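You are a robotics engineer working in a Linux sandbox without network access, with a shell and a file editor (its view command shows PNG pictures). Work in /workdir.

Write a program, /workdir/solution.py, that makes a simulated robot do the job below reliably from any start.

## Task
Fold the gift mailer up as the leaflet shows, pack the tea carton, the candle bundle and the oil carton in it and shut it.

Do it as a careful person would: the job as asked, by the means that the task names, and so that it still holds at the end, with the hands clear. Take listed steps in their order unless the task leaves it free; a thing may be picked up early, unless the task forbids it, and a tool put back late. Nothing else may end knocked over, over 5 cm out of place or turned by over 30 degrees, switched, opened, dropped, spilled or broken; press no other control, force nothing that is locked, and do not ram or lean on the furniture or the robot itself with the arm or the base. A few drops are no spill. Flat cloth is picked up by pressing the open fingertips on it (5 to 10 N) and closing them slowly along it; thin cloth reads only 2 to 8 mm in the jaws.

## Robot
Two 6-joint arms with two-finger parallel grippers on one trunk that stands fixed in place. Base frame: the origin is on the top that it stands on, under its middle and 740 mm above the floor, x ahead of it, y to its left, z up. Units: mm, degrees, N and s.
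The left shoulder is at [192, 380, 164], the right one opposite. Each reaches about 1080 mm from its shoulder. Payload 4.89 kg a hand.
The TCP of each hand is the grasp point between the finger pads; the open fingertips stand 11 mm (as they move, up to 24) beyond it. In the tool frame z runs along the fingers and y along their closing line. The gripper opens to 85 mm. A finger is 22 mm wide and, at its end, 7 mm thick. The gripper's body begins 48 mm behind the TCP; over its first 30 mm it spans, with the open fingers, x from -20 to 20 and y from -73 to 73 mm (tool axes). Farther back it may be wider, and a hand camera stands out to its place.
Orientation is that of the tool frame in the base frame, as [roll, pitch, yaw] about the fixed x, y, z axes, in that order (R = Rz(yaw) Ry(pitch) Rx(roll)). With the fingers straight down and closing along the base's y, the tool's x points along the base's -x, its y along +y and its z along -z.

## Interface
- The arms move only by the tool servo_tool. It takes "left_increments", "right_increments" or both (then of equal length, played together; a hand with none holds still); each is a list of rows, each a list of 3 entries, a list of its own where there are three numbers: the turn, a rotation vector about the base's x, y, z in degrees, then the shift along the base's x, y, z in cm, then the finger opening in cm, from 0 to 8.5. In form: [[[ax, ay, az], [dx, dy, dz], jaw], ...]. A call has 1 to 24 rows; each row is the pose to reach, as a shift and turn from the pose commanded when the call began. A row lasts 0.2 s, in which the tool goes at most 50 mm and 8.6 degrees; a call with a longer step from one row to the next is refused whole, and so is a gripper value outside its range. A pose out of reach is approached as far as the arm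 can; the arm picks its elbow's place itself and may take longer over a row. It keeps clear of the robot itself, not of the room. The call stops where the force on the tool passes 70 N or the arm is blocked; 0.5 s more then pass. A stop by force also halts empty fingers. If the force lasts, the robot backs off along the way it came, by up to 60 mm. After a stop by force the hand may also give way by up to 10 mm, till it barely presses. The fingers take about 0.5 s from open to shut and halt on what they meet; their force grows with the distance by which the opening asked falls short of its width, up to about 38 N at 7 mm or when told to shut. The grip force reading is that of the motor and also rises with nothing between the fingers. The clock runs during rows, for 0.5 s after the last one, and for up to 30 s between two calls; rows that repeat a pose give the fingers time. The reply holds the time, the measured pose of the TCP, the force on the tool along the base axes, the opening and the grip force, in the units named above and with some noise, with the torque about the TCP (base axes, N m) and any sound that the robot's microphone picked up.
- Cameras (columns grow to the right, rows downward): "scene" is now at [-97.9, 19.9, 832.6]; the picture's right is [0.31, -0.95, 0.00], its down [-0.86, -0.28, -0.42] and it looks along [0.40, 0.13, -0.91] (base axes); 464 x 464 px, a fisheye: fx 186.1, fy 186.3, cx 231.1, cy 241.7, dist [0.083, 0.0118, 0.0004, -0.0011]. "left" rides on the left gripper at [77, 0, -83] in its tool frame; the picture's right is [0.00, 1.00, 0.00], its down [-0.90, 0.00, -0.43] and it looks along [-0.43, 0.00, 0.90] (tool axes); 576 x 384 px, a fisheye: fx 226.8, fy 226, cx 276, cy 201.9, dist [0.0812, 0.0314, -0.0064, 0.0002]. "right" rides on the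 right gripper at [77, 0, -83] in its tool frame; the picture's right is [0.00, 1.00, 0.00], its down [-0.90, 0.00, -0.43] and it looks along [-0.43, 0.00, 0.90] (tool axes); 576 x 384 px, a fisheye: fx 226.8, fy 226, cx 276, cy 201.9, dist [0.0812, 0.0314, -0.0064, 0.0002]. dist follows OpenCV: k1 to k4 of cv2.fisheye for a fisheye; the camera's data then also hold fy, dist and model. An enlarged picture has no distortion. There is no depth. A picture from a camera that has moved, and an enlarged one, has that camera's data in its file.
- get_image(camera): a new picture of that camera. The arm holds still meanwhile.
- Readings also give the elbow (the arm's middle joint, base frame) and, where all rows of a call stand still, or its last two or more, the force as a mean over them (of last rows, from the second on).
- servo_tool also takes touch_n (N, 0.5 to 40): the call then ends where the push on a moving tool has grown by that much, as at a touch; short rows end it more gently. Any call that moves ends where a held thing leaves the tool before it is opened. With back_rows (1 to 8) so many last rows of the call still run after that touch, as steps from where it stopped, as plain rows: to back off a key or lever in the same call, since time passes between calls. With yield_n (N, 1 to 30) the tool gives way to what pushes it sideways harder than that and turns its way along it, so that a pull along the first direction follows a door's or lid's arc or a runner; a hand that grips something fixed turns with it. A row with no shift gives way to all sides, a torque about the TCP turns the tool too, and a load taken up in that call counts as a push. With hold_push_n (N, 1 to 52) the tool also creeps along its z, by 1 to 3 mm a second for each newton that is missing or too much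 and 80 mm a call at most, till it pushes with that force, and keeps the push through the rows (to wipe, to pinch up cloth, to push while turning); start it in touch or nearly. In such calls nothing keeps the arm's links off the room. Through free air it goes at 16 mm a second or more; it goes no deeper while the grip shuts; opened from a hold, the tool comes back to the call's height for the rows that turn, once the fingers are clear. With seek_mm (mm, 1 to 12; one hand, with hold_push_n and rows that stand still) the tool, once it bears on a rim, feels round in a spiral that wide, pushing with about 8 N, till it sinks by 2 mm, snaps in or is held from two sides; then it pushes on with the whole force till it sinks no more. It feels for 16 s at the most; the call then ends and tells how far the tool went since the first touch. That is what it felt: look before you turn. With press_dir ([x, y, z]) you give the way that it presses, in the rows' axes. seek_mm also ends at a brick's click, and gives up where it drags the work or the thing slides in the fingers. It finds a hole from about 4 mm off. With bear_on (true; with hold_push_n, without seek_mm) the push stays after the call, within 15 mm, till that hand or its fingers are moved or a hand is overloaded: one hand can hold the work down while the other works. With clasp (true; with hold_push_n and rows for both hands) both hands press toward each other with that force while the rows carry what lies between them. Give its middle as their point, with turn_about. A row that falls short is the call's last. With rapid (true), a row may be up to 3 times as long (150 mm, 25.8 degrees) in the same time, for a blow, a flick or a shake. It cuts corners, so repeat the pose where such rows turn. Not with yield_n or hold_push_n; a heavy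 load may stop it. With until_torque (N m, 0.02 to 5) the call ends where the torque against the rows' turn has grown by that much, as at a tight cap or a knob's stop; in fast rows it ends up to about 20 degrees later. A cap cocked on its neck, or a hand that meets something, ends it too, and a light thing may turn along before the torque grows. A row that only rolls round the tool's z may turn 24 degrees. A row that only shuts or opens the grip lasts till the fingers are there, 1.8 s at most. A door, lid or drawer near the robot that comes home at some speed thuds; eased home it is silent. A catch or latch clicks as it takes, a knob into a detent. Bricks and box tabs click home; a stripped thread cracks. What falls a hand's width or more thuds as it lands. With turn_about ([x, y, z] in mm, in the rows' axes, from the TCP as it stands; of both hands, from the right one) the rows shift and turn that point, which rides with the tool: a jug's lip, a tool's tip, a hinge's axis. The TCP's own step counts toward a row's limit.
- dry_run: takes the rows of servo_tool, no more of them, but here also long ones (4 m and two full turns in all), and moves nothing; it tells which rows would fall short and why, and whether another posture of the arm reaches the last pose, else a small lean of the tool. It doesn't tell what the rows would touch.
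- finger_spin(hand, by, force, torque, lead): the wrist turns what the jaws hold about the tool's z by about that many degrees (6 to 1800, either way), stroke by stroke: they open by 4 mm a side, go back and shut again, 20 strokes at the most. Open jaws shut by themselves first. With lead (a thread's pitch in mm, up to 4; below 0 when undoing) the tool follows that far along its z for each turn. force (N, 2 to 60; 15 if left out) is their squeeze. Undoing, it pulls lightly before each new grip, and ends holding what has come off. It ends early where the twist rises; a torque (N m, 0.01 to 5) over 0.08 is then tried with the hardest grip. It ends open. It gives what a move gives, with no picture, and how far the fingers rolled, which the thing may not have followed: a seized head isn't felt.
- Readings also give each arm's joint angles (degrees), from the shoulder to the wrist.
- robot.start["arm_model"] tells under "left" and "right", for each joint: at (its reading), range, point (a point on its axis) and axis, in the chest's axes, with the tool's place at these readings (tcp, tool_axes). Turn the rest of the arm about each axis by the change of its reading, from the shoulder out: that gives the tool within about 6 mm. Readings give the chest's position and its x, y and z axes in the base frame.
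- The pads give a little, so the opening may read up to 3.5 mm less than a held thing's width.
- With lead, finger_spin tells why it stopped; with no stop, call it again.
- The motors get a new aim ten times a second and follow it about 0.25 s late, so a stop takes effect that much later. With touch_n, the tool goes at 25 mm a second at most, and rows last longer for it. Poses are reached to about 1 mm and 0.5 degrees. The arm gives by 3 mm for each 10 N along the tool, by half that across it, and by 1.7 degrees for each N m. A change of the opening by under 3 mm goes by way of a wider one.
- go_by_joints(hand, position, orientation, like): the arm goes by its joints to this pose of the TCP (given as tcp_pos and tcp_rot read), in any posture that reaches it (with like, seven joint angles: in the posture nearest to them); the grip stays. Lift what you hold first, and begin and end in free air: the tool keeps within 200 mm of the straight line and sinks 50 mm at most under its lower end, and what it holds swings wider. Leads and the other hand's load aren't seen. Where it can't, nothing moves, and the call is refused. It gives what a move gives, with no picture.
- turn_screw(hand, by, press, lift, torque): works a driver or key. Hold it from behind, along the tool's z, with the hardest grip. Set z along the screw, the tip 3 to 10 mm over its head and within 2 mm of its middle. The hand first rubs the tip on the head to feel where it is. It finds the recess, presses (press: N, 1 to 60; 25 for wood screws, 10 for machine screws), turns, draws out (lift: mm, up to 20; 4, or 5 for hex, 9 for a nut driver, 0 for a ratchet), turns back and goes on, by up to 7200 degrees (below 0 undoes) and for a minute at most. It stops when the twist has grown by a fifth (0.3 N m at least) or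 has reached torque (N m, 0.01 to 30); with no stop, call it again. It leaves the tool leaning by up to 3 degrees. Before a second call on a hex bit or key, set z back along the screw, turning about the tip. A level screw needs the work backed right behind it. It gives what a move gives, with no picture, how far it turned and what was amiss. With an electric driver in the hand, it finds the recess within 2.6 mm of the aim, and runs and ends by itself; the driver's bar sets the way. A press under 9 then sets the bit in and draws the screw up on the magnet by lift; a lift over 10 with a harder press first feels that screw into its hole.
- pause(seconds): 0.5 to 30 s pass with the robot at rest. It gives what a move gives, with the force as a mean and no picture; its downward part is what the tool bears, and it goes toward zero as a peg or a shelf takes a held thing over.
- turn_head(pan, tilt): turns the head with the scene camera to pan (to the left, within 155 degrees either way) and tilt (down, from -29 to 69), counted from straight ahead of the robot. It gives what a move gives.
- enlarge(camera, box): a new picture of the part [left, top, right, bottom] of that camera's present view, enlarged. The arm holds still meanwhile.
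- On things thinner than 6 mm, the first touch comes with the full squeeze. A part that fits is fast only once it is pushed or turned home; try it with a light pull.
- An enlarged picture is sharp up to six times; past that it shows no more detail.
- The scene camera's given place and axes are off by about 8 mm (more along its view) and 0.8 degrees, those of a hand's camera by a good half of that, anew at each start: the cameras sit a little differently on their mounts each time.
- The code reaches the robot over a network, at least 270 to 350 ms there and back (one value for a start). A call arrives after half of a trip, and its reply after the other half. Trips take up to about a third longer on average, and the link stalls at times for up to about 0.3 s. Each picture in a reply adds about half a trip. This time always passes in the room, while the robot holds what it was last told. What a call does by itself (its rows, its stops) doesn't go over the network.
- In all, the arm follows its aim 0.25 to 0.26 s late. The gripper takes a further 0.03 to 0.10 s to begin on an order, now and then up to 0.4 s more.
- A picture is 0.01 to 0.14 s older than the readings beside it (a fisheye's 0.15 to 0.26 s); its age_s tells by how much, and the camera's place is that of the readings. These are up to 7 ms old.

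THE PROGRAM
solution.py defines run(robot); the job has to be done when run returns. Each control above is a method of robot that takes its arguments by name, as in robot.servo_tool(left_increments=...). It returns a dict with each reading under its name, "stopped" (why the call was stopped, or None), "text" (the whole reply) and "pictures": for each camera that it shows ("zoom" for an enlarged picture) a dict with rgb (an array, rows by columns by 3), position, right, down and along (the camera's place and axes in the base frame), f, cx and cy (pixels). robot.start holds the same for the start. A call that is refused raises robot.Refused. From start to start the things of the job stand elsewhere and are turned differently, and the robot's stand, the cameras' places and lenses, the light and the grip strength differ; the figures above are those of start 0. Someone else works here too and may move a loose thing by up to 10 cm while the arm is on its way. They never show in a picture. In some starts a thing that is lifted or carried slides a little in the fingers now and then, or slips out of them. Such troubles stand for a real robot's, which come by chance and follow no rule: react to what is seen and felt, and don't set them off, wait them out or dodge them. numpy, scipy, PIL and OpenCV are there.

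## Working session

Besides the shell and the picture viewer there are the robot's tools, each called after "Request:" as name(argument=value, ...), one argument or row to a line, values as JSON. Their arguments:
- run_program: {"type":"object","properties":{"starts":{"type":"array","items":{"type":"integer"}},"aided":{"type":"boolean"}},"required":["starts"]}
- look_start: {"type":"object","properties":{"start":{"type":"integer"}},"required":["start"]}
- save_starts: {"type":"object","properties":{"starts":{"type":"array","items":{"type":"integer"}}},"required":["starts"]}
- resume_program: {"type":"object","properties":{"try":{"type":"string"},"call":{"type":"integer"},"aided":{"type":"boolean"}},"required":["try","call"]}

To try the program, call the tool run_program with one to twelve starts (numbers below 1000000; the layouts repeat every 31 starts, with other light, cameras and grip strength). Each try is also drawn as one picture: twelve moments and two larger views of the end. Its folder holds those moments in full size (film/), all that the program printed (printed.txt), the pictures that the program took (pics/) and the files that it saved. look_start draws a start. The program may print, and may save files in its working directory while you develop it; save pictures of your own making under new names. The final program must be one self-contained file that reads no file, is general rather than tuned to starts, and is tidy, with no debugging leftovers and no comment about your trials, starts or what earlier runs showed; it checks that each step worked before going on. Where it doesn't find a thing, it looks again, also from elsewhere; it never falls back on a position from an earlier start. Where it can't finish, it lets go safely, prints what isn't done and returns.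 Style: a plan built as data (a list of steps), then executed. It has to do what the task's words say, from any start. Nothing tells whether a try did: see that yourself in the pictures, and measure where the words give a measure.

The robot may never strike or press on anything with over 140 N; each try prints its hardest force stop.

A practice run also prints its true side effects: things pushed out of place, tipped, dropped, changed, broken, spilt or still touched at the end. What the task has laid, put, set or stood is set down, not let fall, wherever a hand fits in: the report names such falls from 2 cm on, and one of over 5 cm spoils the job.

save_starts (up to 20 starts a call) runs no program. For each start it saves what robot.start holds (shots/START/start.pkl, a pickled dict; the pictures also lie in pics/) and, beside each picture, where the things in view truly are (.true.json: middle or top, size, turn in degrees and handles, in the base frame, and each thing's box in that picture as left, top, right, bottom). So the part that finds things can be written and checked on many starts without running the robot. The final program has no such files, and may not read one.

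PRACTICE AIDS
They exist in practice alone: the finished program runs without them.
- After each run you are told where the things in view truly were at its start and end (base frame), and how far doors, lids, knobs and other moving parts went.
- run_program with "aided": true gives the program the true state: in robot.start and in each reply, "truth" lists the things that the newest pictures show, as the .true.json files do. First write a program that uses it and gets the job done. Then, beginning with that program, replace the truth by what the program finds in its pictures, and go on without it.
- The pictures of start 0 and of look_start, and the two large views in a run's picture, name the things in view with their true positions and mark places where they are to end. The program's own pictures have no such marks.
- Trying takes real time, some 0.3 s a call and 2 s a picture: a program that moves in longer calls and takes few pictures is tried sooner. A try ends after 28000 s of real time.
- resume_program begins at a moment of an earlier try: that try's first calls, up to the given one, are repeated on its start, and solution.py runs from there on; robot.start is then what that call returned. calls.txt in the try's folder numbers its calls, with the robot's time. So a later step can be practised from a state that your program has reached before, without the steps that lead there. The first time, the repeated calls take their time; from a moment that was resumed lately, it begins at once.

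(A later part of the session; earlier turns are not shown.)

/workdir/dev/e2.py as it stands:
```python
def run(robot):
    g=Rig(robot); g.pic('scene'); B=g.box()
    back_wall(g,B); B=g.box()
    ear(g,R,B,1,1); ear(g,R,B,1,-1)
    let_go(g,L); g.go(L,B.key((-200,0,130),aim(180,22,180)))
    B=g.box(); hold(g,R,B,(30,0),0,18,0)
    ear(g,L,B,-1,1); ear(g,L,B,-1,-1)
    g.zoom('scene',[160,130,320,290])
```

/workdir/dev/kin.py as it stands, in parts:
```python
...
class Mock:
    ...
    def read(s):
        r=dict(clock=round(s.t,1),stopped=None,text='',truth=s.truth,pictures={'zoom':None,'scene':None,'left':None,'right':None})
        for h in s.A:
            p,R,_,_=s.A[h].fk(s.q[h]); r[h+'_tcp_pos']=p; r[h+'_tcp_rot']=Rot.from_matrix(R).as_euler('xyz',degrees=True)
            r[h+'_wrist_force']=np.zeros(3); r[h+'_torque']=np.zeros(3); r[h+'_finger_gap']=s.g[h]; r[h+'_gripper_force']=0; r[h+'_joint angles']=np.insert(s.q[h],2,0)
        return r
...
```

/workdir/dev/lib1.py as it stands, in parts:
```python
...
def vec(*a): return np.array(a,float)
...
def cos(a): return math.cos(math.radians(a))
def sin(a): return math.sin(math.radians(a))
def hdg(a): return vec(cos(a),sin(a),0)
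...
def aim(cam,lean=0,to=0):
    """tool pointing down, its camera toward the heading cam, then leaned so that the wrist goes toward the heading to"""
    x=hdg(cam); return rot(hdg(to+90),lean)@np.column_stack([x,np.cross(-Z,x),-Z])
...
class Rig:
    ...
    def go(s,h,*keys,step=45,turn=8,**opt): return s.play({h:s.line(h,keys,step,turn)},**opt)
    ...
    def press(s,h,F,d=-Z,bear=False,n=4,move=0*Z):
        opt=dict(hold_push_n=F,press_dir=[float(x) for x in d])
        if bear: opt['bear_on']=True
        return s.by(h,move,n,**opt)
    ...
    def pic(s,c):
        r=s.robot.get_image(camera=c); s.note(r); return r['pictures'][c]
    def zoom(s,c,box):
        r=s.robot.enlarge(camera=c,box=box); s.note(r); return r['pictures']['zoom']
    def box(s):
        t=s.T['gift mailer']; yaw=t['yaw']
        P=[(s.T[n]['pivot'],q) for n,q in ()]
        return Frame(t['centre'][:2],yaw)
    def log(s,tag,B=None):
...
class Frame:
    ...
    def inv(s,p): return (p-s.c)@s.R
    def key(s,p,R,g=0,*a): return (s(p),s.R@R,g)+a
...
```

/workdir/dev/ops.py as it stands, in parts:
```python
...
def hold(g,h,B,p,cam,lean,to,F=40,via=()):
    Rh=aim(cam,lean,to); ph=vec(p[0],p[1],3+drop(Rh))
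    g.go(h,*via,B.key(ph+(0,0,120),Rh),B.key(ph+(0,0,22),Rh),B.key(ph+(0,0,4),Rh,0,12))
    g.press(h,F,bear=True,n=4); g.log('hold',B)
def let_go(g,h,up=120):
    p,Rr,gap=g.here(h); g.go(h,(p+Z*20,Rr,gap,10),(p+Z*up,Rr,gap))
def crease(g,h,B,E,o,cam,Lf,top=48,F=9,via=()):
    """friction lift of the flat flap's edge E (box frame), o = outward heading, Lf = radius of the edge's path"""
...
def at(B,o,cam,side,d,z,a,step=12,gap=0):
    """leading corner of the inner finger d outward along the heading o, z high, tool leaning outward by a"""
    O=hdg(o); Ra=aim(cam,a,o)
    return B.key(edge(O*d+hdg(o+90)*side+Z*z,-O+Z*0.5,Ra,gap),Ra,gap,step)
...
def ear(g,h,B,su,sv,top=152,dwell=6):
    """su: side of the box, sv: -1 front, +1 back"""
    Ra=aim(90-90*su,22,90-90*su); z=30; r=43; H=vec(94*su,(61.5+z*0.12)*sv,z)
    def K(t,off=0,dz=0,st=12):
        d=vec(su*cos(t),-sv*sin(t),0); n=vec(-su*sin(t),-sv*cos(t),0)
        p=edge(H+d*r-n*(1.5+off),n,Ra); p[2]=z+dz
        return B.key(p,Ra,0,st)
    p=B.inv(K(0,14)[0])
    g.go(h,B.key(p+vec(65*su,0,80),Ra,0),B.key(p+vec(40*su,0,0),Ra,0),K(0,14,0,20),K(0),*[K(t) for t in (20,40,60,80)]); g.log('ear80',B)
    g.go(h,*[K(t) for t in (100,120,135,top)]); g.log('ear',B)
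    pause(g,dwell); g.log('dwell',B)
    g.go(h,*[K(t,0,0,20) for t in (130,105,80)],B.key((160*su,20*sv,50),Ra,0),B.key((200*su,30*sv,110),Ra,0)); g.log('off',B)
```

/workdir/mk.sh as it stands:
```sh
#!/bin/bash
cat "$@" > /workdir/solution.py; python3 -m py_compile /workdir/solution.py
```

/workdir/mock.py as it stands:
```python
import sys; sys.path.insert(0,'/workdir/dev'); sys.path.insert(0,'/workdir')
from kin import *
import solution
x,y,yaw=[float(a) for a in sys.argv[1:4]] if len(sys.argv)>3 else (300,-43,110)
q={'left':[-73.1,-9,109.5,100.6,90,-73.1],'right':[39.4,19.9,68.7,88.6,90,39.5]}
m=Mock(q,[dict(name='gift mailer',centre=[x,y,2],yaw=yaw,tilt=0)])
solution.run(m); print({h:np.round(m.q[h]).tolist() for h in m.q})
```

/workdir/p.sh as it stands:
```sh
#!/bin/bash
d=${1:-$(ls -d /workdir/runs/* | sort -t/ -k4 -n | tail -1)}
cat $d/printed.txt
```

```bash
cd /workdir; python3 - <<'E'
s=open('dev/ops.py').read()
s=s.replace("Ra=aim(90-90*su,22,90-90*su); z=30","Ra=aim(90-90*su,10,90-90*su); z=30")
s=s.replace("g.go(h,B.key(p+vec(65*su,0,80),Ra,0),B.key(p+vec(40*su,0,0),Ra,0),K(0,14,0,20)","g.go(h,B.key((175*su,10*sv,100),Ra,0),B.key(p+vec(38*su,0,60),Ra,0),B.key(p+vec(38*su,0,0),Ra,0),K(0,14,0,20)")
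s=s.replace("B.key((160*su,20*sv,50),Ra,0),B.key((200*su,30*sv,110),Ra,0)); g.log('off',B)","B.key((135*su,10*sv,45),Ra,0),B.key((160*su,10*sv,100),Ra,0)); g.log('off',B)")
open('dev/ops.py','w').write(s)
s=open('dev/e2.py').read()
s=s.replace("B.key((-200,0,130),aim(180,22,180))","B.key((-170,10,130),aim(180,15,180))")
open('dev/e2.py','w').write(s)
E
./mk.sh dev/lib1.py dev/ops.py dev/e2.py; python3 mock.py 303 -21 -90 | grep '!!'; tail -5 runs/027_start0/calls.txt | cut -c1-300
```

```text
   !! call 1: left.up-wall -276, left.el-wall -276, left.fo-wall -266 {'left': [34.0, 10.0, 143.0, 166.0, 72.0, 36.0]}
   !! call 3: right.palm-table -29 {'right': [18.0, 63.0, 47.0, 66.0, 77.0, -77.0]}
   !! call 4: right.palm-table -29 {'right': [27.0, 17.0, 86.0, 61.0, 72.0, -70.0]}
   !! call 13: right elbow 0 {'right': [24.0, -8.0, 148.0, 144.0, 81.0, -66.0]}
   !! call 23: left elbow 4 {'left': [31.0, -3.0, 144.0, 146.0, 81.0, -59.0]}
50 132.7 s servo_tool
51 135.1 s servo_tool
52 137.2 s servo_tool
53 139.2 s servo_tool
54 139.6 s enlarge
```

```bash
cd /workdir; python3 - <<'E'
s=open('dev/ops.py').read()
s=s.replace("Ra=aim(90-90*su,10,90-90*su); z=30","Ra=aim(90-90*su,22 if sv>0 else 8,90-90*su); z=30")
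s=s.replace("g.go(h,B.key((175*su,10*sv,100),Ra,0),B.key(p+vec(38*su,0,60),Ra,0),B.key(p+vec(38*su,0,0),Ra,0),K(0,14,0,20)","g.go(h,B.key((165*su,0,100),Ra,0),*([B.key(p+vec(55*su,0,60),Ra,0),B.key(p+vec(40*su,0,0),Ra,0)] if sv>0 else [K(0,20,60,45),K(0,20,0,30)]),K(0,14,0,20)")
open('dev/ops.py','w').write(s)
E
./mk.sh dev/lib1.py dev/ops.py dev/e2.py; python3 mock.py 303 -21 -90 | grep '!!'
```

```text
   !! call 1: left.up-wall -276, left.el-wall -276, left.fo-wall -266 {'left': [34.0, 10.0, 143.0, 166.0, 72.0, 36.0]}
   !! call 3: right.palm-table -29 {'right': [18.0, 63.0, 47.0, 66.0, 77.0, -77.0]}
   !! call 4: right.palm-table -29 {'right': [27.0, 17.0, 86.0, 61.0, 72.0, -70.0]}
   !! call 13: right elbow 4 {'right': [25.0, -8.0, 147.0, 143.0, 83.0, -65.0]}
```

Request:
resume_program(
  try="027_start0",
  call=53,
  aided=true,
)

```text
start 0: the program ran to its end; ended at 257 s after 34 calls; force stops 1, the hardest at 72 N; side effects: gift is still touched; picture: runs/030_start0/film.png
truly, at the start (base frame, mm): gift mailer middle [206.0, 221.0, 2.0], turned 106.0 degrees; tea carton middle [333.0, 618.0, 18.0], turned -91.0 degrees; gift mailer inside top [202.0, 220.0, 3.0], turned 106.0 degrees; candle bundle middle [173.0, 625.0, 18.0], turned -96.0 degrees; oil carton middle [253.0, 622.0, 20.0], turned -91.0 degrees; order board middle [248.0, 622.0, 4.0], turned -93.0 degrees; gift mailer left front ear middle [330.0, 128.0, 2.0], turned to -0.0 degrees (shut 90.0, open 0.0); gift mailer left inner wall middle [262.0, 22.0, 2.0], turned to 0.0 degrees (shut 90.0, open 0.0); gift mailer left wall top middle [252.0, 57.0, 2.0], turned to 0.0 degrees (shut 90.0, open 0.0); gift mailer left outer wall middle [242.0, 93.0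, 2.0], turned to 0.0 degrees (shut 90.0, open 0.0); gift mailer front wall middle [297.0, 247.0, 2.0], turned to 0.0 degrees (shut 90.0, open 0.0)
truly, at the end (base frame, mm): gift mailer middle [330.0, 5.0, 2.0], turned -78.0 degrees; tea carton middle [333.0, 618.0, 18.0], turned -91.0 degrees; gift mailer inside top [334.0, 6.0, 3.0], turned -78.0 degrees; candle bundle middle [173.0, 625.0, 18.0], turned -96.0 degrees; oil carton middle [253.0, 622.0, 20.0], turned -91.0 degrees; gift mailer front wall middle [258.0, -11.0, 33.0], turned to 68.9 degrees (shut 90.0, open 0.0); gift mailer back wall middle [403.0, 21.0, 33.0], turned to 66.4 degrees (shut 90.0, open 0.0); gift mailer right back ear middle [405.0, -91.0, 41.0], turned to 57.1 degrees (shut 90.0, open 0.0); gift mailer right outer wall middle [358.0, -124.0, 2.0], turned to 0.3 degrees (shut 90.0, open 0.0); gift mailer left front ear middle [263.0, 88.0, 42.0], turned to 88.9 degrees (shut 90.0, open 0.0); gift mailer right front ear middle [285.0, -130.0, 32.0], turned to 1.1 degrees (shut 90.0, open 0.0); gift mailer left wall top middle [294.0, 171.0, 2.0], turned to -0.0 degrees (shut 90.0, open 0.0); gift mailer left back ear middle [357.0, 115.0, 42.0], turned to 75.6 degrees (shut 90.0, open 0.0); gift mailer left outer wall middle [302.0, 135.0, 2.0], turned to 0.1 degrees (shut 90.0, open 0.0); gift mailer left inner wall middle [286.0, 207.0, 2.0], turned to -0.1 degrees (shut 90.0, open 0.0); gift mailer right wall top middle [366.0, -161.0, 2.0], turned to -0.0 degrees (shut 90.0, open 0.0)
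truly, parts that move: gift mailer left front ear turns from 90 (shut) to 0 (open) degrees: -0 at the start, -1 to 150.9 on the way, 88.9 at the end; gift mailer left inner wall turns from 90 (shut) to 0 (open) degrees: 0 at the start, -0.2 to 0 on the way, -0.1 at the end; gift mailer left wall top turns from 90 (shut) to 0 (open) degrees: 0 at the start, -0.2 to 0 on the way, -0 at the end; gift mailer left outer wall turns from 90 (shut) to 0 (open) degrees: 0 at the start, 0 to 0.3 on the way, 0.1 at the end; gift mailer front wall turns from 90 (shut) to 0 (open) degrees: 0 at the start, 0 to 100.1 on the way, 68.9 at the end; gift mailer right inner wall turns from 90 (shut) to 0 (open) degrees: -0 at the start, -0.1 to -0 on the way, -0 at the end; gift mailer right wall top turns from 90 (shut) to 0 (open) degrees: -0.1 at the start, -0.1 to -0 on the way, -0 at the end; gift mailer right front ear turns from 90 (shut) to 0 (open) degrees: -1 at the start, -1 to 6.5 on the way, 1.1 at the end
e from after the stop); the commanded pose is now the mea
[15] ear t=188.4 L:-37.7,-22.7,4.1 F(-0.5,0.2,6.3) g0 R:75.1,25.4,29.5 F(0.3,1.0,-0.3) g0 | 311,-14,2 y-84 t0 BW=73 FW=79 LBE=-8 LFE=-1 RBE=105 RFE=-1
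[16] dwell t=195.3 L:-37.7,-22.7,4.1 F(0.2,0.1,5.8) g0 R:75.1,25.4,29.5 F(0.1,0.2,-0.2) g0 | 311,-14,2 y-84 t0 BW=73 FW=79 LBE=-8 LFE=-1 RBE=105 RFE=-1
[17] off t=197.8 L:-37.7,-22.8,4.1 F(-0.3,1.1,4.9) g0 R:161.1,8.4,100.7 F(0.2,-1.2,-0.3) g0 | 311,-14,2 y-84 t0 BW=72 FW=79 LBE=-8 LFE=-1 RBE=58 RFE=-1
[18] ear80 t=202.2 L:-38.0,-22.8,4.1 F(-1.2,-0.0,4.0) g0 R:113.6,-31.3,30.7 F(0.2,-2.1,-1.2) g0 | 316,-10,2 y-81 t0 BW=72 FW=100 LBE=-8 LFE=-1 RBE=57 RFE=6
[19] ear t=204.5 L:-38.0,-23.0,4.1 F(-1.4,-1.1,4.3) g0 R:68.6,-36.4,31.1 F(0.0,-0.6,-0.1) g0 | 324,8,2 y-75 t0 BW=70 FW=84 LBE=-8 LFE=-1 RBE=57 RFE=1
[20] dwell t=211.3 L:-37.9,-23.0,4.1 F(-1.1,0.2,4.3) g0 R:67.5,-36.5,30.9 F(0.1,-0.3,-0.3) g0 | 324,8,2 y-75 t0 BW=70 FW=84 LBE=-8 LFE=-1 RBE=57 RFE=1
[21] off t=213.6 L:-37.6,-22.7,4.1 F(-0.4,1.0,4.2) g0 R:158.6,-9.2,98.8 F(-0.2,-0.7,0.4) g0 | 325,8,2 y-74 t0 BW=70 FW=80 LBE=-8 LFE=-1 RBE=57 RFE=1
[25] hold t=223.2 L:-136.0,25.4,128.7 F(0.6,0.3,-0.9) g0 R:30.4,-0.4,5.8 F(1.8,-7.7,37.6) g0 | 325,8,2 y-74 t0 BW=70 FW=80 LBE=-8 LFE=-1 LLWG=-1 RBE=57 RFE=1
[26] ear80 t=228.1 L:-113.2,30.6,31.3 F(-1.3,1.1,-0.7) g0 R:33.3,1.1,5.6 F(11.9,-4.1,39.0) g0 | 330,4,2 y-78 t0 BW=81 FW=79 LBE=76 LFE=-1 LLWG=-1 RBE=57 RFE=1
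[27] ear t=230.4 L:-68.5,37.1,31.1 F(-0.7,-0.9,0.4) g0 R:33.2,1.1,5.6 F(10.9,-4.0,39.5) g0 | 330,4,2 y-78 t0 BW=68 FW=79 LBE=129 LFE=-1 LLWG=-1 RBE=57 RFE=1
[28] dwell t=237.3 L:-68.6,37.2,31.1 F(-1.1,0.0,-0.3) g0 R:32.9,1.2,5.6 F(10.1,-3.8,40.4) g0 | 330,4,2 y-78 t0 BW=68 FW=79 LBE=129 LFE=-1 LLWG=-1 RBE=57 RFE=1
[29] off t=240.3 L:-160.1,11.3,99.8 F(-0.5,-0.5,0.2) g0 R:32.8,1.4,5.3 F(10.2,-2.5,38.3) g0 | 330,5,2 y-78 t0 BW=66 FW=79 LBE=76 LFE=-1 RBE=57 RFE=1
[30] ear80 t=244.8 L:-114.8,-29.5,30.6 F(-2.6,-1.3,-0.9) g0 R:32.6,1.4,5.3 F(9.4,-3.9,40.0) g0 | 330,5,2 y-78 t0 BW=66 FW=87 LBE=76 LFE=70 RBE=57 RFE=1
[31] ear t=247.0 L:-68.1,-36.0,31.5 F(-0.5,0.1,-0.2) g0 R:32.6,1.4,5.3 F(8.1,-2.5,39.2) g0 | 330,5,2 y-78 t0 BW=66 FW=69 LBE=76 LFE=151 RBE=57 RFE=1
[32] dwell t=253.9 L:-68.1,-36.0,31.5 F(-1.0,0.3,0.3) g0 R:32.4,1.4,5.3 F(7.4,-2.9,39.4) g0 | 330,5,2 y-78 t0 BW=66 FW=69 LBE=76 LFE=151 RBE=57 RFE=1
[33] off t=256.1 L:-161.6,-9.1,99.6 F(0.2,-0.7,-0.2) g0 R:32.3,1.5,5.3 F(7.7,-2.7,40.3) g0 | 330,5,2 y-78 t0 BW=66 FW=69 LBE=76 LFE=89 RBE=57 RFE=1
```

```bash
cd /workdir; ./p.sh | head -30 | cut -c1-260; ls runs/030_start0/pics | tail -3
```

```text
[3] hold t=145.3 L:-36.9,-27.7,2.8 F(-3.3,-6.5,37.2) g0 R:278.6,-0.6,200.2 F(-1.3,-0.8,-0.8) g0 | 303,-21,2 y-90 t0 FW=80 LFE=-1 RFE=-1
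[5] arc t=155.8 L:-36.6,-27.6,2.9 F(-2.8,-6.6,39.1) g0 R:20.3,25.3,229.5 F(0.1,0.4,0.6) g0 | 303,-22,2 y-90 t0 BW=92 FW=80 LFE=-1 L=9 TF=3
[7] in t=162.8 L:-36.5,-27.3,2.9 F(-3.8,-6.4,39.9) g0 R:20.4,68.2,48.6 F(-0.1,3.0,0.2) g0 | 303,-22,2 y-90 t0 BW=87 FW=80 LFE=-1 L=1
[8] over 146 t=165.1 L:-36.7,-28.1,2.8 F(-4.3,-9.4,40.6) g0 R:20.1,20.4,40.2 F(0.7,16.0,5.8) g0 | 301,-22,2 y-91 t0 BW=136 FW=79 LBE=-3 LFE=-1 LLWG=-4 L=-62 RBE=-3
[9] over 146 t=166.3 L:-36.7,-28.1,2.8 F(-3.7,-10.6,39.9) g0 R:20.0,16.8,37.3 F(2.7,14.1,13.0) g0 | 301,-22,2 y-91 t0 BW=141 FW=79 LBE=-12 LFE=-1 LLWG=-4 L=-69 RBE=-12
[10] over 146 t=167.6 L:-36.8,-28.1,2.9 F(-3.1,-10.3,40.2) g0 R:20.0,16.0,35.7 F(3.6,14.0,14.3) g0 | 301,-22,2 y-91 t0 BW=143 FW=79 LBE=-17 LFE=-1 LLWG=-4 L=-71 RBE=-17
[11] dwell t=174.5 L:-36.8,-28.2,3.0 F(-4.0,-9.5,39.8) g0 R:19.9,15.2,35.0 F(3.3,12.2,12.3) g0 | 301,-22,2 y-91 t0 BW=144 FW=79 LBE=-21 LFE=-1 LLWG=-4 L=-72 RBE=-21
[13] off t=181.2 L:-36.6,-27.9,3.0 F(-3.7,-5.3,39.9) g0 R:230.2,119.4,110.3 F(-0.0,-0.1,0.6) g0 | 301,-22,2 y-91 t0 BW=77 FW=79 LBE=-8 LFE=-1 L=-35 RBE=-8 RFE=-1
[14] ear80 t=186.3 L:-39.6,-24.4,2.7 F(-11.7,-1.3,39.8) g0 R:112.8,30.1,29.8 F(1.1,-0.3,-1.9) g0 | 307,-16,2 y-86 t0 BW=78 FW=79 LBE=-8 LFE=-1 RBE=76 RFE=-1
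STOP stopped in row 7 (left hand): the force on the tool passed its limit at 72 N (the readings are from after the stop); the commanded pose is now the mea
[15] ear t=188.4 L:-37.7,-22.7,4.1 F(-0.5,0.2,6.3) g0 R:75.1,25.4,29.5 F(0.3,1.0,-0.3) g0 | 311,-14,2 y-84 t0 BW=73 FW=79 LBE=-8 LFE=-1 RBE=105 RFE=-1
[16] dwell t=195.3 L:-37.7,-22.7,4.1 F(0.2,0.1,5.8) g0 R:75.1,25.4,29.5 F(0.1,0.2,-0.2) g0 | 311,-14,2 y-84 t0 BW=73 FW=79 LBE=-8 LFE=-1 RBE=105 RFE=-1
[17] off t=197.8 L:-37.7,-22.8,4.1 F(-0.3,1.1,4.9) g0 R:161.1,8.4,100.7 F(0.2,-1.2,-0.3) g0 | 311,-14,2 y-84 t0 BW=72 FW=79 LBE=-8 LFE=-1 RBE=58 RFE=-1
[18] ear80 t=202.2 L:-38.0,-22.8,4.1 F(-1.2,-0.0,4.0) g0 R:113.6,-31.3,30.7 F(0.2,-2.1,-1.2) g0 | 316,-10,2 y-81 t0 BW=72 FW=100 LBE=-8 LFE=-1 RBE=57 RFE=6
[19] ear t=204.5 L:-38.0,-23.0,4.1 F(-1.4,-1.1,4.3) g0 R:68.6,-36.4,31.1 F(0.0,-0.6,-0.1) g0 | 324,8,2 y-75 t0 BW=70 FW=84 LBE=-8 LFE=-1 RBE=57 RFE=1
[20] dwell t=211.3 L:-37.9,-23.0,4.1 F(-1.1,0.2,4.3) g0 R:67.5,-36.5,30.9 F(0.1,-0.3,-0.3) g0 | 324,8,2 y-75 t0 BW=70 FW=84 LBE=-8 LFE=-1 RBE=57 RFE=1
[21] off t=213.6 L:-37.6,-22.7,4.1 F(-0.4,1.0,4.2) g0 R:158.6,-9.2,98.8 F(-0.2,-0.7,0.4) g0 | 325,8,2 y-74 t0 BW=70 FW=80 LBE=-8 LFE=-1 RBE=57 RFE=1
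[25] hold t=223.2 L:-136.0,25.4,128.7 F(0.6,0.3,-0.9) g0 R:30.4,-0.4,5.8 F(1.8,-7.7,37.6) g0 | 325,8,2 y-74 t0 BW=70 FW=80 LBE=-8 LFE=-1 LLWG=-1 RBE=57 RFE=1
[26] ear80 t=228.1 L:-113.2,30.6,31.3 F(-1.3,1.1,-0.7) g0 R:33.3,1.1,5.6 F(11.9,-4.1,39.0) g0 | 330,4,2 y-78 t0 BW=81 FW=79 LBE=76 LFE=-1 LLWG=-1 RBE=57 RFE=1
[27] ear t=230.4 L:-68.5,37.1,31.1 F(-0.7,-0.9,0.4) g0 R:33.2,1.1,5.6 F(10.9,-4.0,39.5) g0 | 330,4,2 y-78 t0 BW=68 FW=79 LBE=129 LFE=-1 LLWG=-1 RBE=57 RFE=1
[28] dwell t=237.3 L:-68.6,37.2,31.1 F(-1.1,0.0,-0.3) g0 R:32.9,1.2,5.6 F(10.1,-3.8,40.4) g0 | 330,4,2 y-78 t0 BW=68 FW=79 LBE=129 LFE=-1 LLWG=-1 RBE=57 RFE=1
[29] off t=240.3 L:-160.1,11.3,99.8 F(-0.5,-0.5,0.2) g0 R:32.8,1.4,5.3 F(10.2,-2.5,38.3) g0 | 330,5,2 y-78 t0 BW=66 FW=79 LBE=76 LFE=-1 RBE=57 RFE=1
[30] ear80 t=244.8 L:-114.8,-29.5,30.6 F(-2.6,-1.3,-0.9) g0 R:32.6,1.4,5.3 F(9.4,-3.9,40.0) g0 | 330,5,2 y-78 t0 BW=66 FW=87 LBE=76 LFE=70 RBE=57 RFE=1
[31] ear t=247.0 L:-68.1,-36.0,31.5 F(-0.5,0.1,-0.2) g0 R:32.6,1.4,5.3 F(8.1,-2.5,39.2) g0 | 330,5,2 y-78 t0 BW=66 FW=69 LBE=76 LFE=151 RBE=57 RFE=1
[32] dwell t=253.9 L:-68.1,-36.0,31.5 F(-1.0,0.3,0.3) g0 R:32.4,1.4,5.3 F(7.4,-2.9,39.4) g0 | 330,5,2 y-78 t0 BW=66 FW=69 LBE=76 LFE=151 RBE=57 RFE=1
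[33] off t=256.1 L:-161.6,-9.1,99.6 F(0.2,-0.7,-0.2) g0 R:32.3,1.5,5.3 F(7.7,-2.7,40.3) g0 | 330,5,2 y-78 t0 BW=66 FW=69 LBE=76 LFE=89 RBE=57 RFE=1
077_scene.png
119_zoom.json
119_zoom.png
```

View /workdir/runs/030_start0/film.png

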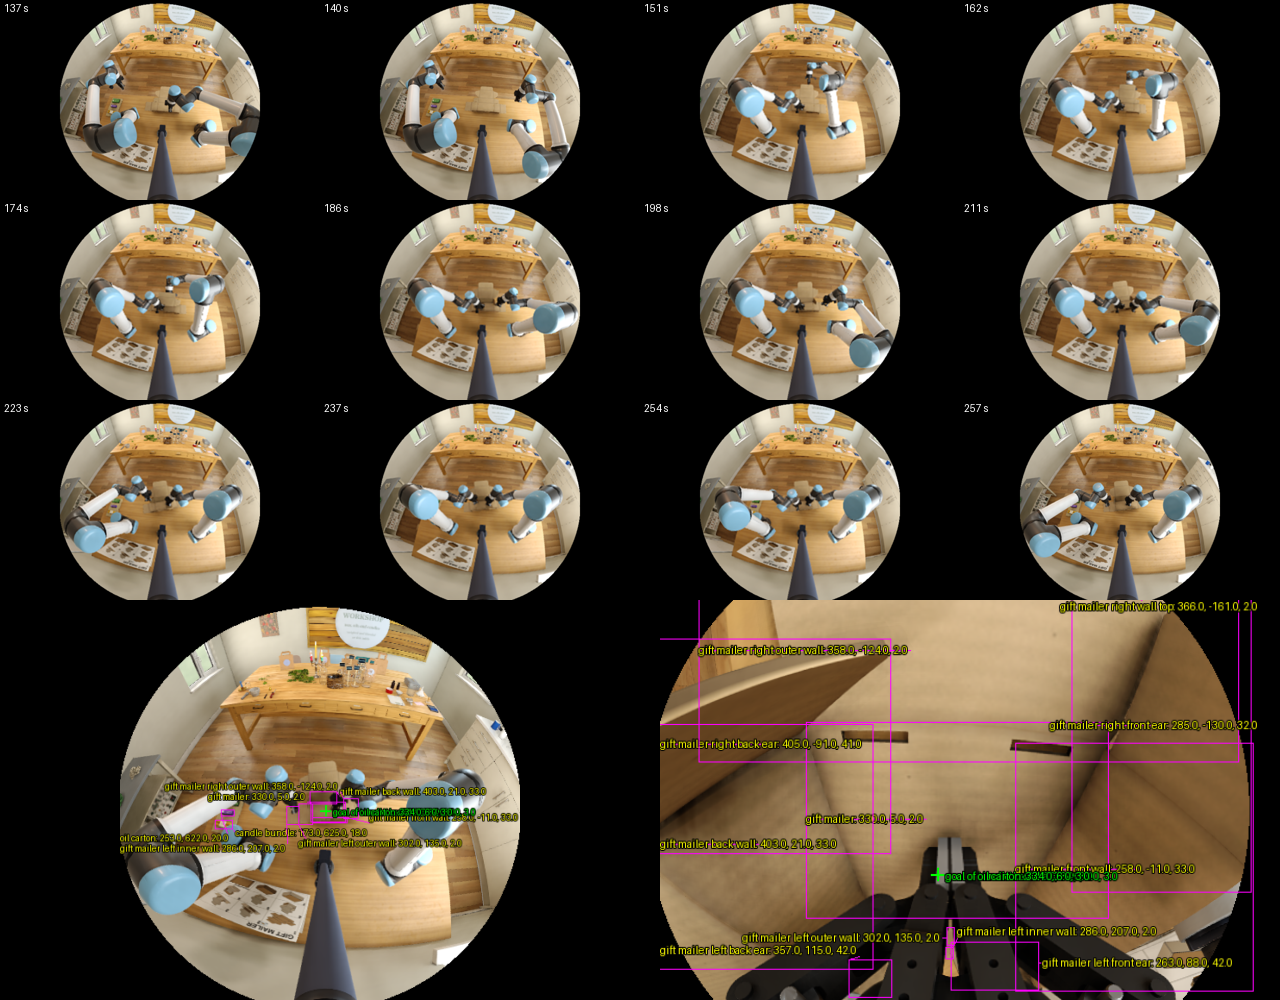

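```bash
cd /workdir; python3 - <<'E'
s=open('dev/ops.py').read()
s=s.replace("Ra=aim(90-90*su,22 if sv>0 else 8,90-90*su); z=30","Ra=aim(90-90*su,45 if sv>0 else 8,90-90*su); z=22")
s=s.replace("B.key((165*su,0,100),Ra,0),*([B.key(p+vec(55*su,0,60),Ra,0),B.key(p+vec(40*su,0,0),Ra,0)]","B.key((165*su,30 if sv>0 else 0,100),Ra,0),*([B.key(p+vec(50*su,-10,50),Ra,0),B.key(p+vec(35*su,0,0),Ra,0)]")
s=s.replace("B.key((135*su,10*sv,45),Ra,0),B.key((160*su,10*sv,100),Ra,0)); g.log('off',B)","B.key((135*su,15*sv,45),Ra,0),B.key((160*su,25 if sv>0 else 0,100),Ra,0)); g.log('off',B)")
open('dev/ops.py','w').write(s)
open('dev/e2.py','w').write('''def run(robot):
    g=Rig(robot); g.pic('scene'); B=g.box()
    g.press(L,40,bear=True,n=2); g.log('hold',B)
    ear(g,R,B,1,1); ear(g,R,B,1,-1)
    let_go(g,L); g.go(L,B.key((-170,10,130),aim(180,15,180)))
    B=g.box(); hold(g,R,B,(30,0),0,18,0)
    ear(g,L,B,-1,1); ear(g,L,B,-1,-1)
    g.zoom('scene',[160,130,320,290])
''')
E
./mk.sh dev/lib1.py dev/ops.py dev/e2.py; sed -n 52,70p runs/030_start0/calls.txt
```

```text
52 137.2 s servo_tool
53 139.2 s servo_tool
54 139.6 s get_image
55 143.7 s servo_tool
56 145.3 s servo_tool
57 151.2 s servo_tool
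58 155.8 s servo_tool
59 161.5 s servo_tool
60 162.8 s servo_tool
61 165.1 s servo_tool
62 166.3 s servo_tool
63 167.6 s servo_tool
64 174.5 s pause
65 176.7 s servo_tool
66 181.2 s servo_tool
67 186.3 s servo_tool
68 188.4 s servo_tool
69 195.3 s pause
70 197.8 s servo_tool
```

Request:
resume_program(
  try="030_start0",
  call=66,
  aided=true,
)

```text
start 0: the program ran to its end; ended at 260 s after 23 calls; force stops 0; side effects: gift is still touched; picture: runs/031_start0/film.png
truly, at the start (base frame, mm): gift mailer middle [206.0, 221.0, 2.0], turned 106.0 degrees; tea carton middle [333.0, 618.0, 18.0], turned -91.0 degrees; gift mailer inside top [202.0, 220.0, 3.0], turned 106.0 degrees; candle bundle middle [173.0, 625.0, 18.0], turned -96.0 degrees; oil carton middle [253.0, 622.0, 20.0], turned -91.0 degrees; order board middle [248.0, 622.0, 4.0], turned -93.0 degrees; gift mailer left front ear middle [330.0, 128.0, 2.0], turned to -0.0 degrees (shut 90.0, open 0.0); gift mailer left inner wall middle [262.0, 22.0, 2.0], turned to 0.0 degrees (shut 90.0, open 0.0); gift mailer left wall top middle [252.0, 57.0, 2.0], turned to 0.0 degrees (shut 90.0, open 0.0); gift mailer left outer wall middle [242.0, 93.0, 2.0], turned to 0.0 degrees (shut 90.0, open 0.0); gift mailer front wall middle [297.0, 247.0, 2.0], turned to 0.0 degrees (shut 90.0, open 0.0)
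truly, at the end (base frame, mm): gift mailer middle [309.0, -21.0, 2.0], turned -90.0 degrees; tea carton middle [333.0, 618.0, 18.0], turned -91.0 degrees; gift mailer inside top [313.0, -21.0, 3.0], turned -90.0 degrees; candle bundle middle [173.0, 625.0, 18.0], turned -96.0 degrees; oil carton middle [253.0, 622.0, 20.0], turned -91.0 degrees; gift mailer right front ear middle [264.0, -115.0, 41.0], turned to 92.0 degrees (shut 90.0, open 0.0); gift mailer front wall middle [238.0, -21.0, 34.0], turned to 73.6 degrees (shut 90.0, open 0.0); gift mailer right back ear middle [356.0, -122.0, 41.0], turned to 77.4 degrees (shut 90.0, open 0.0); gift mailer back wall middle [382.0, -21.0, 34.0], turned to 70.3 degrees (shut 90.0, open 0.0); gift mailer right outer wall middle [308.0, -154.0, 2.0], turned to 0.3 degrees (shut 90.0, open 0.0); gift mailer left front ear middle [265.0, 74.0, 41.0], turned to 90.3 degrees (shut 90.0, open 0.0); gift mailer left back ear middle [356.0, 79.0, 41.0], turned to 78.8 degrees (shut 90.0, open 0.0); gift mailer left wall top middle [309.0, 149.0, 2.0], turned to -0.0 degrees (shut 90.0, open 0.0); gift mailer left outer wall middle [309.0, 111.0, 2.0], turned to 0.0 degrees (shut 90.0, open 0.0); gift mailer left inner wall middle [309.0, 186.0, 2.0], turned to -0.0 degrees (shut 90.0, open 0.0); gift mailer right wall top middle [308.0, -191.0, 2.0], turned to -0.1 degrees (shut 90.0, open 0.0)
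truly, parts that move: gift mailer left front ear turns from 90 (shut) to 0 (open) degrees: -0 at the start, -1 to 154.5 on the way, 90.3 at the end; gift mailer left inner wall turns from 90 (shut) to 0 (open) degrees: 0 at the start, -0.1 to 0 on the way, -0 at the end; gift mailer left wall top turns from 90 (shut) to 0 (open) degrees: 0 at the start, -0.1 to 0 on the way, -0 at the end; gift mailer left outer wall turns from 90 (shut) to 0 (open) degrees: 0 at the start, 0 to 0.2 on the way, 0 at the end; gift mailer front wall turns from 90 (shut) to 0 (open) degrees: 0 at the start, 0 to 87.8 on the way, 73.6 at the end; gift mailer right inner wall turns from 90 (shut) to 0 (open) degrees: -0 at the start, -0.1 to -0 on the way, -0.1 at the end; gift mailer right wall top turns from 90 (shut) to 0 (open) degrees: -0.1 at the start, -0.1 to -0.1 on the way, -0.1 at the end; gift mailer right front ear turns from 90 (shut) to 0 (open) degrees: -1 at the start, -1 to 156.9 on the way, 92 at the end
=-1 RBE=77 RFE=-1
[4] ear t=190.1 L:-39.2,-24.6,2.8 F(-10.6,-1.2,39.7) g0 R:64.9,36.5,21.8 F(0.2,-0.9,0.2) g0 | 306,-18,2 y-88 t0 BW=71 FW=79 LBE=-8 LFE=-1 RBE=133 RFE=-1
[5] dwell t=196.9 L:-38.9,-24.6,2.8 F(-7.0,-0.8,39.6) g0 R:65.2,36.6,21.8 F(1.2,-0.5,0.6) g0 | 306,-18,2 y-88 t0 BW=70 FW=79 LBE=-8 LFE=-1 RBE=133 RFE=-1
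[6] off t=199.2 L:-38.8,-24.6,2.8 F(-8.6,-1.4,40.1) g0 R:161.1,24.7,100.9 F(0.0,-0.4,0.7) g0 | 306,-18,2 y-88 t0 BW=70 FW=79 LBE=-8 LFE=-1 RBE=78 RFE=-1
[7] ear80 t=204.2 L:-38.6,-24.6,2.8 F(-7.4,-0.9,39.5) g0 R:111.8,-29.0,21.5 F(1.9,0.0,-0.2) g0 | 306,-18,2 y-88 t0 BW=70 FW=88 LBE=-8 LFE=-1 RBE=78 RFE=76
[8] ear t=206.5 L:-38.5,-24.6,2.8 F(-7.6,-0.7,40.4) g0 R:66.8,-34.5,21.7 F(-0.1,0.5,-0.1) g0 | 306,-18,2 y-88 t0 BW=70 FW=72 LBE=-8 LFE=-1 RBE=78 RFE=157
[9] dwell t=213.4 L:-38.4,-24.6,2.9 F(-7.8,-1.5,39.2) g0 R:67.0,-34.6,21.7 F(0.8,0.7,-0.1) g0 | 306,-19,2 y-88 t0 BW=70 FW=72 LBE=-8 LFE=-1 RBE=78 RFE=157
[10] off t=215.7 L:-38.3,-24.6,2.9 F(-7.4,-1.6,39.8) g0 R:159.5,0.4,99.0 F(-0.5,-1.1,-0.4) g0 | 306,-19,2 y-88 t0 BW=70 FW=71 LBE=-8 LFE=-1 RBE=78 RFE=92
[14] hold t=225.3 L:-166.1,14.6,115.3 F(-0.1,0.0,-0.1) g0 R:29.8,-0.1,5.7 F(3.0,-7.4,37.6) g0 | 305,-19,2 y-88 t0 BW=70 FW=71 LBE=-8 LLWG=-1 RBE=78 RFE=92
[15] ear80 t=230.2 L:-111.3,29.9,23.3 F(0.7,-0.0,-0.1) g0 R:32.8,1.5,5.5 F(10.8,-4.9,40.7) g0 | 308,-22,2 y-90 t0 BW=81 FW=71 LBE=76 LFE=-1 LLWG=-1 RBE=77 RFE=92
[16] ear t=232.5 L:-65.5,35.5,22.5 F(-0.9,-1.3,-0.2) g0 R:32.7,1.5,5.5 F(11.2,-4.3,40.3) g0 | 308,-22,2 y-90 t0 BW=70 FW=71 LBE=134 LFE=-1 LLWG=-1 RBE=77 RFE=92
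[17] dwell t=239.3 L:-65.5,35.3,22.6 F(-1.0,0.5,0.4) g0 R:32.4,1.6,5.5 F(10.7,-4.1,40.0) g0 | 308,-22,2 y-90 t0 BW=70 FW=71 LBE=134 LFE=-1 LLWG=-1 RBE=77 RFE=92
[18] off t=242.4 L:-160.4,25.7,98.8 F(-0.3,-0.5,0.0) g0 R:32.4,1.7,5.3 F(11.8,-1.2,39.7) g0 | 309,-22,2 y-90 t0 BW=70 FW=71 LBE=79 LFE=-1 RBE=77 RFE=92
[19] ear80 t=248.3 L:-113.9,-29.5,23.0 F(-1.9,-0.7,0.8) g0 R:32.2,1.7,5.3 F(11.3,-1.8,40.4) g0 | 309,-21,2 y-90 t0 BW=70 FW=86 LBE=79 LFE=75 RBE=77 RFE=92
[20] ear t=250.5 L:-68.3,-35.7,22.9 F(-0.8,0.8,1.2) g0 R:32.1,1.8,5.3 F(11.0,-1.3,40.1) g0 | 309,-21,2 y-90 t0 BW=70 FW=73 LBE=79 LFE=154 RBE=77 RFE=92
[21] dwell t=257.4 L:-68.4,-35.8,23.1 F(-0.3,0.5,0.3) g0 R:31.8,1.8,5.3 F(10.1,-1.5,40.5) g0 | 309,-21,2 y-90 t0 BW=70 FW=72 LBE=79 LFE=154 RBE=77 RFE=92
[22] off t=259.7 L:-161.8,-0.4,100.9 F(-0.1,0.1,-0.9) g0 R:31.3,1.7,5.6 F(9.9,-2.1,41.5) g0 | 309,-21,2 y-90 t0 BW=70 FW=74 LBE=79 LFE=90 RBE=77 RFE=92
```

```bash
cd /workdir; python3 - <<'E'
s=open('dev/ops.py').read()
s=s.replace("[K(0,20,60,45),K(0,20,0,30)]),K(0,14,0,20),K(0),","[K(0,22,60,45)]),K(0,28 if sv>0 else 22,0,30),K(0,8),")
s=s.replace("p=B.inv(K(0,14)[0])","p=B.inv(K(0,28)[0]); top=165 if sv>0 else 150")
s+='''
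def side_wall(g,h,B,su):
    o=90-90*su; cam=-90; O=hdg(o)
    crease(g,h,B,(238.3*su,0),o,cam,68,top=55)
    P=lambda t,r,a,st=20:at(B,o,cam,0,98.5+r*cos(t),1.5+r*sin(t),a,st)
    g.go(h,at(B,o,cam,0,250,30,35),at(B,o,cam,0,246,8,35),at(B,o,cam,0,224,8,35)); g.log('under',B)
    for ts in ((10,20,30,40),(50,60,70),(80,90)):
        g.go(h,*[P(t,123+t*0.03,35) for t in ts]); g.log(f'arc{ts[-1]}',B)
    def S(f,r,a,out,st=12):
        d=lambda t:O*cos(t)+Z*sin(t)
        c=O*98.5+Z*69.5+d((90+f)/2)*7+d(f)*r+d(f-90)*5.5
        gap=min(75,max(0,(out-c@O)/cos(a)-3.5)); y=d(-a)
        return B.key(c+y*(gap/2+3.5),aim(cam,a,o),gap,st)
    for ks in (((100,50,32,130),(120,50,30,125),(140,50,27,118)),((160,50,25,112),(180,50,25,106)),((200,48,22,102),(220,46,15,101)),((240,45,8,101),(255,45,3,101))):
        g.go(h,*[S(*k) for k in ks]); g.log(f'roll{ks[-1][0]}',B)
    g.zoom('scene',[160,130,320,290])
    V=aim(cam); c=O*95+Z*24
    g.go(h,B.key(c,V,12,3),B.key(c,V,0),B.key(c,V,0),B.key(c,V,0)); g.log('pinch',B); print(g.r['text'])
    g.go(h,B.key(c,V,40),B.key(c,V,40),B.key(c+Z*80,V,40)); g.log('open',B)
    g.pic(h)
'''
open('dev/ops.py','w').write(s)
open('dev/e2.py','w').write('''def run(robot):
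    g=Rig(robot); g.pic('scene'); B=g.box()
    side_wall(g,L,B,-1)
    g.zoom('scene',[160,130,320,290])
''')
E
./mk.sh dev/lib1.py dev/ops.py dev/e2.py; tail -3 runs/031_start0/calls.txt;  python3 mock.py 309 -21 -90 | grep '!!'
```

```text
87 257.4 s pause
88 259.7 s servo_tool
89 260.1 s enlarge
   !! call 11: left elbow -1, left joint2 4 {'left': [-18.0, -10.0, 160.0, 137.0, 57.0, -22.0]}
   !! call 12: left elbow 0 {'left': [-11.0, -25.0, 153.0, 120.0, 56.0, -13.0]}
```

```bash
cd /workdir; cat > dev/e2.py <<'E'
def run(robot):
    g=Rig(robot); g.pic('scene'); B=g.box()
    g.press(R,25,n=12,move=vec(0,-70,0)); g.log('drag',B)
    g.press(R,40,bear=True,n=3); g.pic('scene'); B=g.box(); g.log('hold',B)
    side_wall(g,L,B,-1)
    g.zoom('scene',[160,130,320,290])
E
./mk.sh dev/lib1.py dev/ops.py dev/e2.py;  python3 mock.py 309 -85 -90 | grep '!!'
```

```text
   !! call 13: left elbow -0 {'left': [-3.0, -0.0, 159.0, 156.0, 55.0, -3.0]}
   !! call 14: left elbow 2 {'left': [4.0, -15.0, 152.0, 140.0, 55.0, 5.0]}
```

Request:
resume_program(
  try="031_start0",
  call=88,
  aided=true,
)

```text
start 0: the program ran to its end; ended at 302 s after 23 calls; force stops 1, the hardest at 70 N; side effects: gift is still touched; picture: runs/032_start0/film.png
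truly, at the start (base frame, mm): gift mailer middle [206.0, 221.0, 2.0], turned 106.0 degrees; tea carton middle [333.0, 618.0, 18.0], turned -91.0 degrees; gift mailer inside top [202.0, 220.0, 3.0], turned 106.0 degrees; candle bundle middle [173.0, 625.0, 18.0], turned -96.0 degrees; oil carton middle [253.0, 622.0, 20.0], turned -91.0 degrees; order board middle [248.0, 622.0, 4.0], turned -93.0 degrees; gift mailer left front ear middle [330.0, 128.0, 2.0], turned to -0.0 degrees (shut 90.0, open 0.0); gift mailer left inner wall middle [262.0, 22.0, 2.0], turned to 0.0 degrees (shut 90.0, open 0.0); gift mailer left wall top middle [252.0, 57.0, 2.0], turned to 0.0 degrees (shut 90.0, open 0.0); gift mailer left outer wall middle [242.0, 93.0, 2.0], turned to 0.0 degrees (shut 90.0, open 0.0); gift mailer front wall middle [297.0, 247.0, 2.0], turned to 0.0 degrees (shut 90.0, open 0.0)
truly, at the end (base frame, mm): gift mailer middle [311.0, -48.0, 2.0], turned -90.0 degrees; tea carton middle [333.0, 618.0, 18.0], turned -91.0 degrees; gift mailer inside top [315.0, -48.0, 3.0], turned -90.0 degrees; candle bundle middle [173.0, 625.0, 18.0], turned -96.0 degrees; oil carton middle [253.0, 622.0, 20.0], turned -91.0 degrees; gift mailer right front ear middle [267.0, -142.0, 41.0], turned to 91.6 degrees (shut 90.0, open 0.0); gift mailer right back ear middle [359.0, -149.0, 42.0], turned to 77.0 degrees (shut 90.0, open 0.0); gift mailer right outer wall middle [312.0, -180.0, 2.0], turned to 0.5 degrees (shut 90.0, open 0.0); gift mailer front wall middle [240.0, -48.0, 34.0], turned to 73.5 degrees (shut 90.0, open 0.0); gift mailer left front ear middle [266.0, 47.0, 41.0], turned to 89.5 degrees (shut 90.0, open 0.0); gift mailer back wall middle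 [385.0, -47.0, 33.0], turned to 69.2 degrees (shut 90.0, open 0.0); gift mailer left back ear middle [358.0, 53.0, 42.0], turned to 78.4 degrees (shut 90.0, open 0.0); gift mailer right wall top middle [312.0, -218.0, 2.0], turned to -0.4 degrees (shut 90.0, open 0.0); gift mailer left outer wall middle [311.0, 85.0, 2.0], turned to 0.1 degrees (shut 90.0, open 0.0); gift mailer left lid wing middle [449.0, 65.0, 96.0], turned to -1.1 degrees (shut 90.0, open 0.0); gift mailer left wall top middle [310.0, 122.0, 2.0], turned to -1.4 degrees (shut 90.0, open 0.0)
truly, parts that move: gift mailer left front ear turns from 90 (shut) to 0 (open) degrees: -0 at the start, -0.9 to 154.5 on the way, 89.5 at the end; gift mailer left inner wall turns from 90 (shut) to 0 (open) degrees: 0 at the start, -0.2 to 41.6 on the way, 15.6 at the end; gift mailer left wall top turns from 90 (shut) to 0 (open) degrees: 0 at the start, -1.4 to 14.3 on the way, -1.4 at the end; gift mailer left outer wall turns from 90 (shut) to 0 (open) degrees: 0 at the start, 0 to 0.2 on the way, 0.1 at the end; gift mailer front wall turns from 90 (shut) to 0 (open) degrees: 0 at the start, 0 to 87.8 on the way, 73.5 at the end; gift mailer back wall turns from 90 (shut) to 0 (open) degrees: 76.6 at the start, 69.2 to 82.2 on the way, 69.2 at the end; gift mailer left back ear turns from 90 (shut) to 0 (open) degrees: -8.1 at the start, -8.1 to 134.4 on the way, 78.4 at the end; gift mailer right lid wing turns from 90 (shut) to 0 (open) degrees: 0.2 at the start, 0.1 to 0.2 on the way, 0.1 at the end
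,2 y-90 t0 BW=69 FW=74 LFE=90 LIW=16 LWT=-1 RBE=77 RFE=92
[12] arc40 t=285.7 L:-224.2,-0.6,95.0 F(0.1,0.7,0.4) g0 R:50.9,-1.7,5.8 F(3.2,-6.8,40.6) g0 | 311,-48,2 y-90 t0 BW=69 FW=74 LFE=90 LIW=16 LWT=-1 RBE=77 RFE=92
[13] arc70 t=287.8 L:-146.5,-0.0,114.3 F(0.3,-0.6,-0.3) g0 R:50.9,-1.7,5.8 F(2.2,-5.3,39.3) g0 | 311,-48,2 y-90 t0 BW=69 FW=74 LBE=78 LFE=90 LIW=16 LWT=-1 RBE=77 RFE=92
[14] arc90 t=289.4 L:-103.7,-0.1,124.3 F(0.2,0.6,1.0) g0 R:50.9,-1.6,5.8 F(3.0,-7.3,38.9) g0 | 311,-48,2 y-90 t0 BW=69 FW=74 LBE=78 LFE=90 LLWG=-1 RBE=77 RFE=92
[15] roll140 t=291.5 L:-92.6,0.4,96.5 F(-0.5,0.1,0.2) g61 R:50.9,-1.6,5.8 F(2.4,-6.6,39.6) g0 | 311,-48,2 y-90 t0 BW=69 FW=74 LBE=78 LFE=90 LLWG=-1 LWT=-1 RBE=77 RFE=92
[16] roll180 t=293.2 L:-76.6,-0.2,63.1 F(0.5,-0.9,0.5) g66 R:50.9,-1.5,5.8 F(2.9,-6.6,38.3) g0 | 311,-48,2 y-90 t0 BW=69 FW=74 LBE=78 LFE=90 LIW=16 LWT=-1 RBE=77 RFE=92
[17] roll220 t=294.7 L:-78.9,0.7,40.8 F(-0.6,0.7,-0.6) g46 R:50.8,-1.5,5.8 F(2.8,-6.8,37.9) g0 | 311,-48,2 y-90 t0 BW=69 FW=74 LBE=78 LFE=90 LIW=16 LWT=-1 RBE=77 RFE=92
[18] roll255 t=295.9 L:-88.1,-0.2,28.7 F(-0.0,-1.0,-0.3) g23 R:50.8,-1.4,5.8 F(1.7,-5.8,38.9) g0 | 311,-48,2 y-90 t0 BW=69 FW=74 LBE=78 LFE=90 LIW=16 LWT=-1 RBE=77 RFE=92
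[20] pinch t=299.1 L:-95.6,-0.1,23.2 F(-1.1,-1.1,0.0) g3 R:50.7,-1.6,5.7 F(1.0,-5.7,39.2) g0 | 311,-48,2 y-90 t0 BW=69 FW=74 LBE=78 LFE=89 LIW=16 LWT=-1 RBE=77 RFE=92
clock: 299.1
left_tcp_pos: [310.0, 47.5, 47.2]
left_tcp_rot: [179.8, -0.3, -179.9]
left_wrist_force: [-1.1, 1.1, 0.0]
left_mean force: [-0.68, 0.33, 0.09]
left_torque: [-0.01, -0.01, -0.03]
left_finger_gap: 3.1
left_gripper_force: 31.9
left_joint angles: [38.8, 9.4, 0.0, 129.1, 138.1, 90.0, 38.9]
left_elbow: [109.3, 370.2, 580.7]
right_tcp_pos: [308.5, -106.3, 28.4]
right_tcp_rot: [-179.4, 18.6, -87.5]
right_wrist_force: [-5.7, -1.0, 39.2]
right_mean force: [-5.93, -2.22, 38.49]
right_still pressing with: 40
right_torque: [-0.12, 0.15, -0.03]
right_finger_gap: 0.0
right_gripper_force: 27.4
right_joint angles: [20.5, 3.4, 0.0, 147.3, 157.3, 72.5, -70.9]
right_elbow: [79.9, -406.0, 586.3]
left joints allow a turn about the tool's z of: [210.0, -130.0]
chest position: [0.0, -0.1, 164.0]
chest axes: [[1.0, 0.0, 0.0004], [0.0, 1.0, -0.0001], [-0.0004, 0.0001, 1.0]]
head pan, tilt: [5.1, 62.1]
stops so far: 1, the hardest at 70 N
[21] open t=301.2 L:-97.4,-0.3,103.3 F(-0.5,-1.1,-1.2) g40 R:50.7,-1.6,5.7 F(1.7,-4.7,37.6) g0 | 311,-48,2 y-90 t0 BW=69 FW=74 LBE=78 LFE=90 LLWG=-1 LWT=-1 RBE=77 RFE=92
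```

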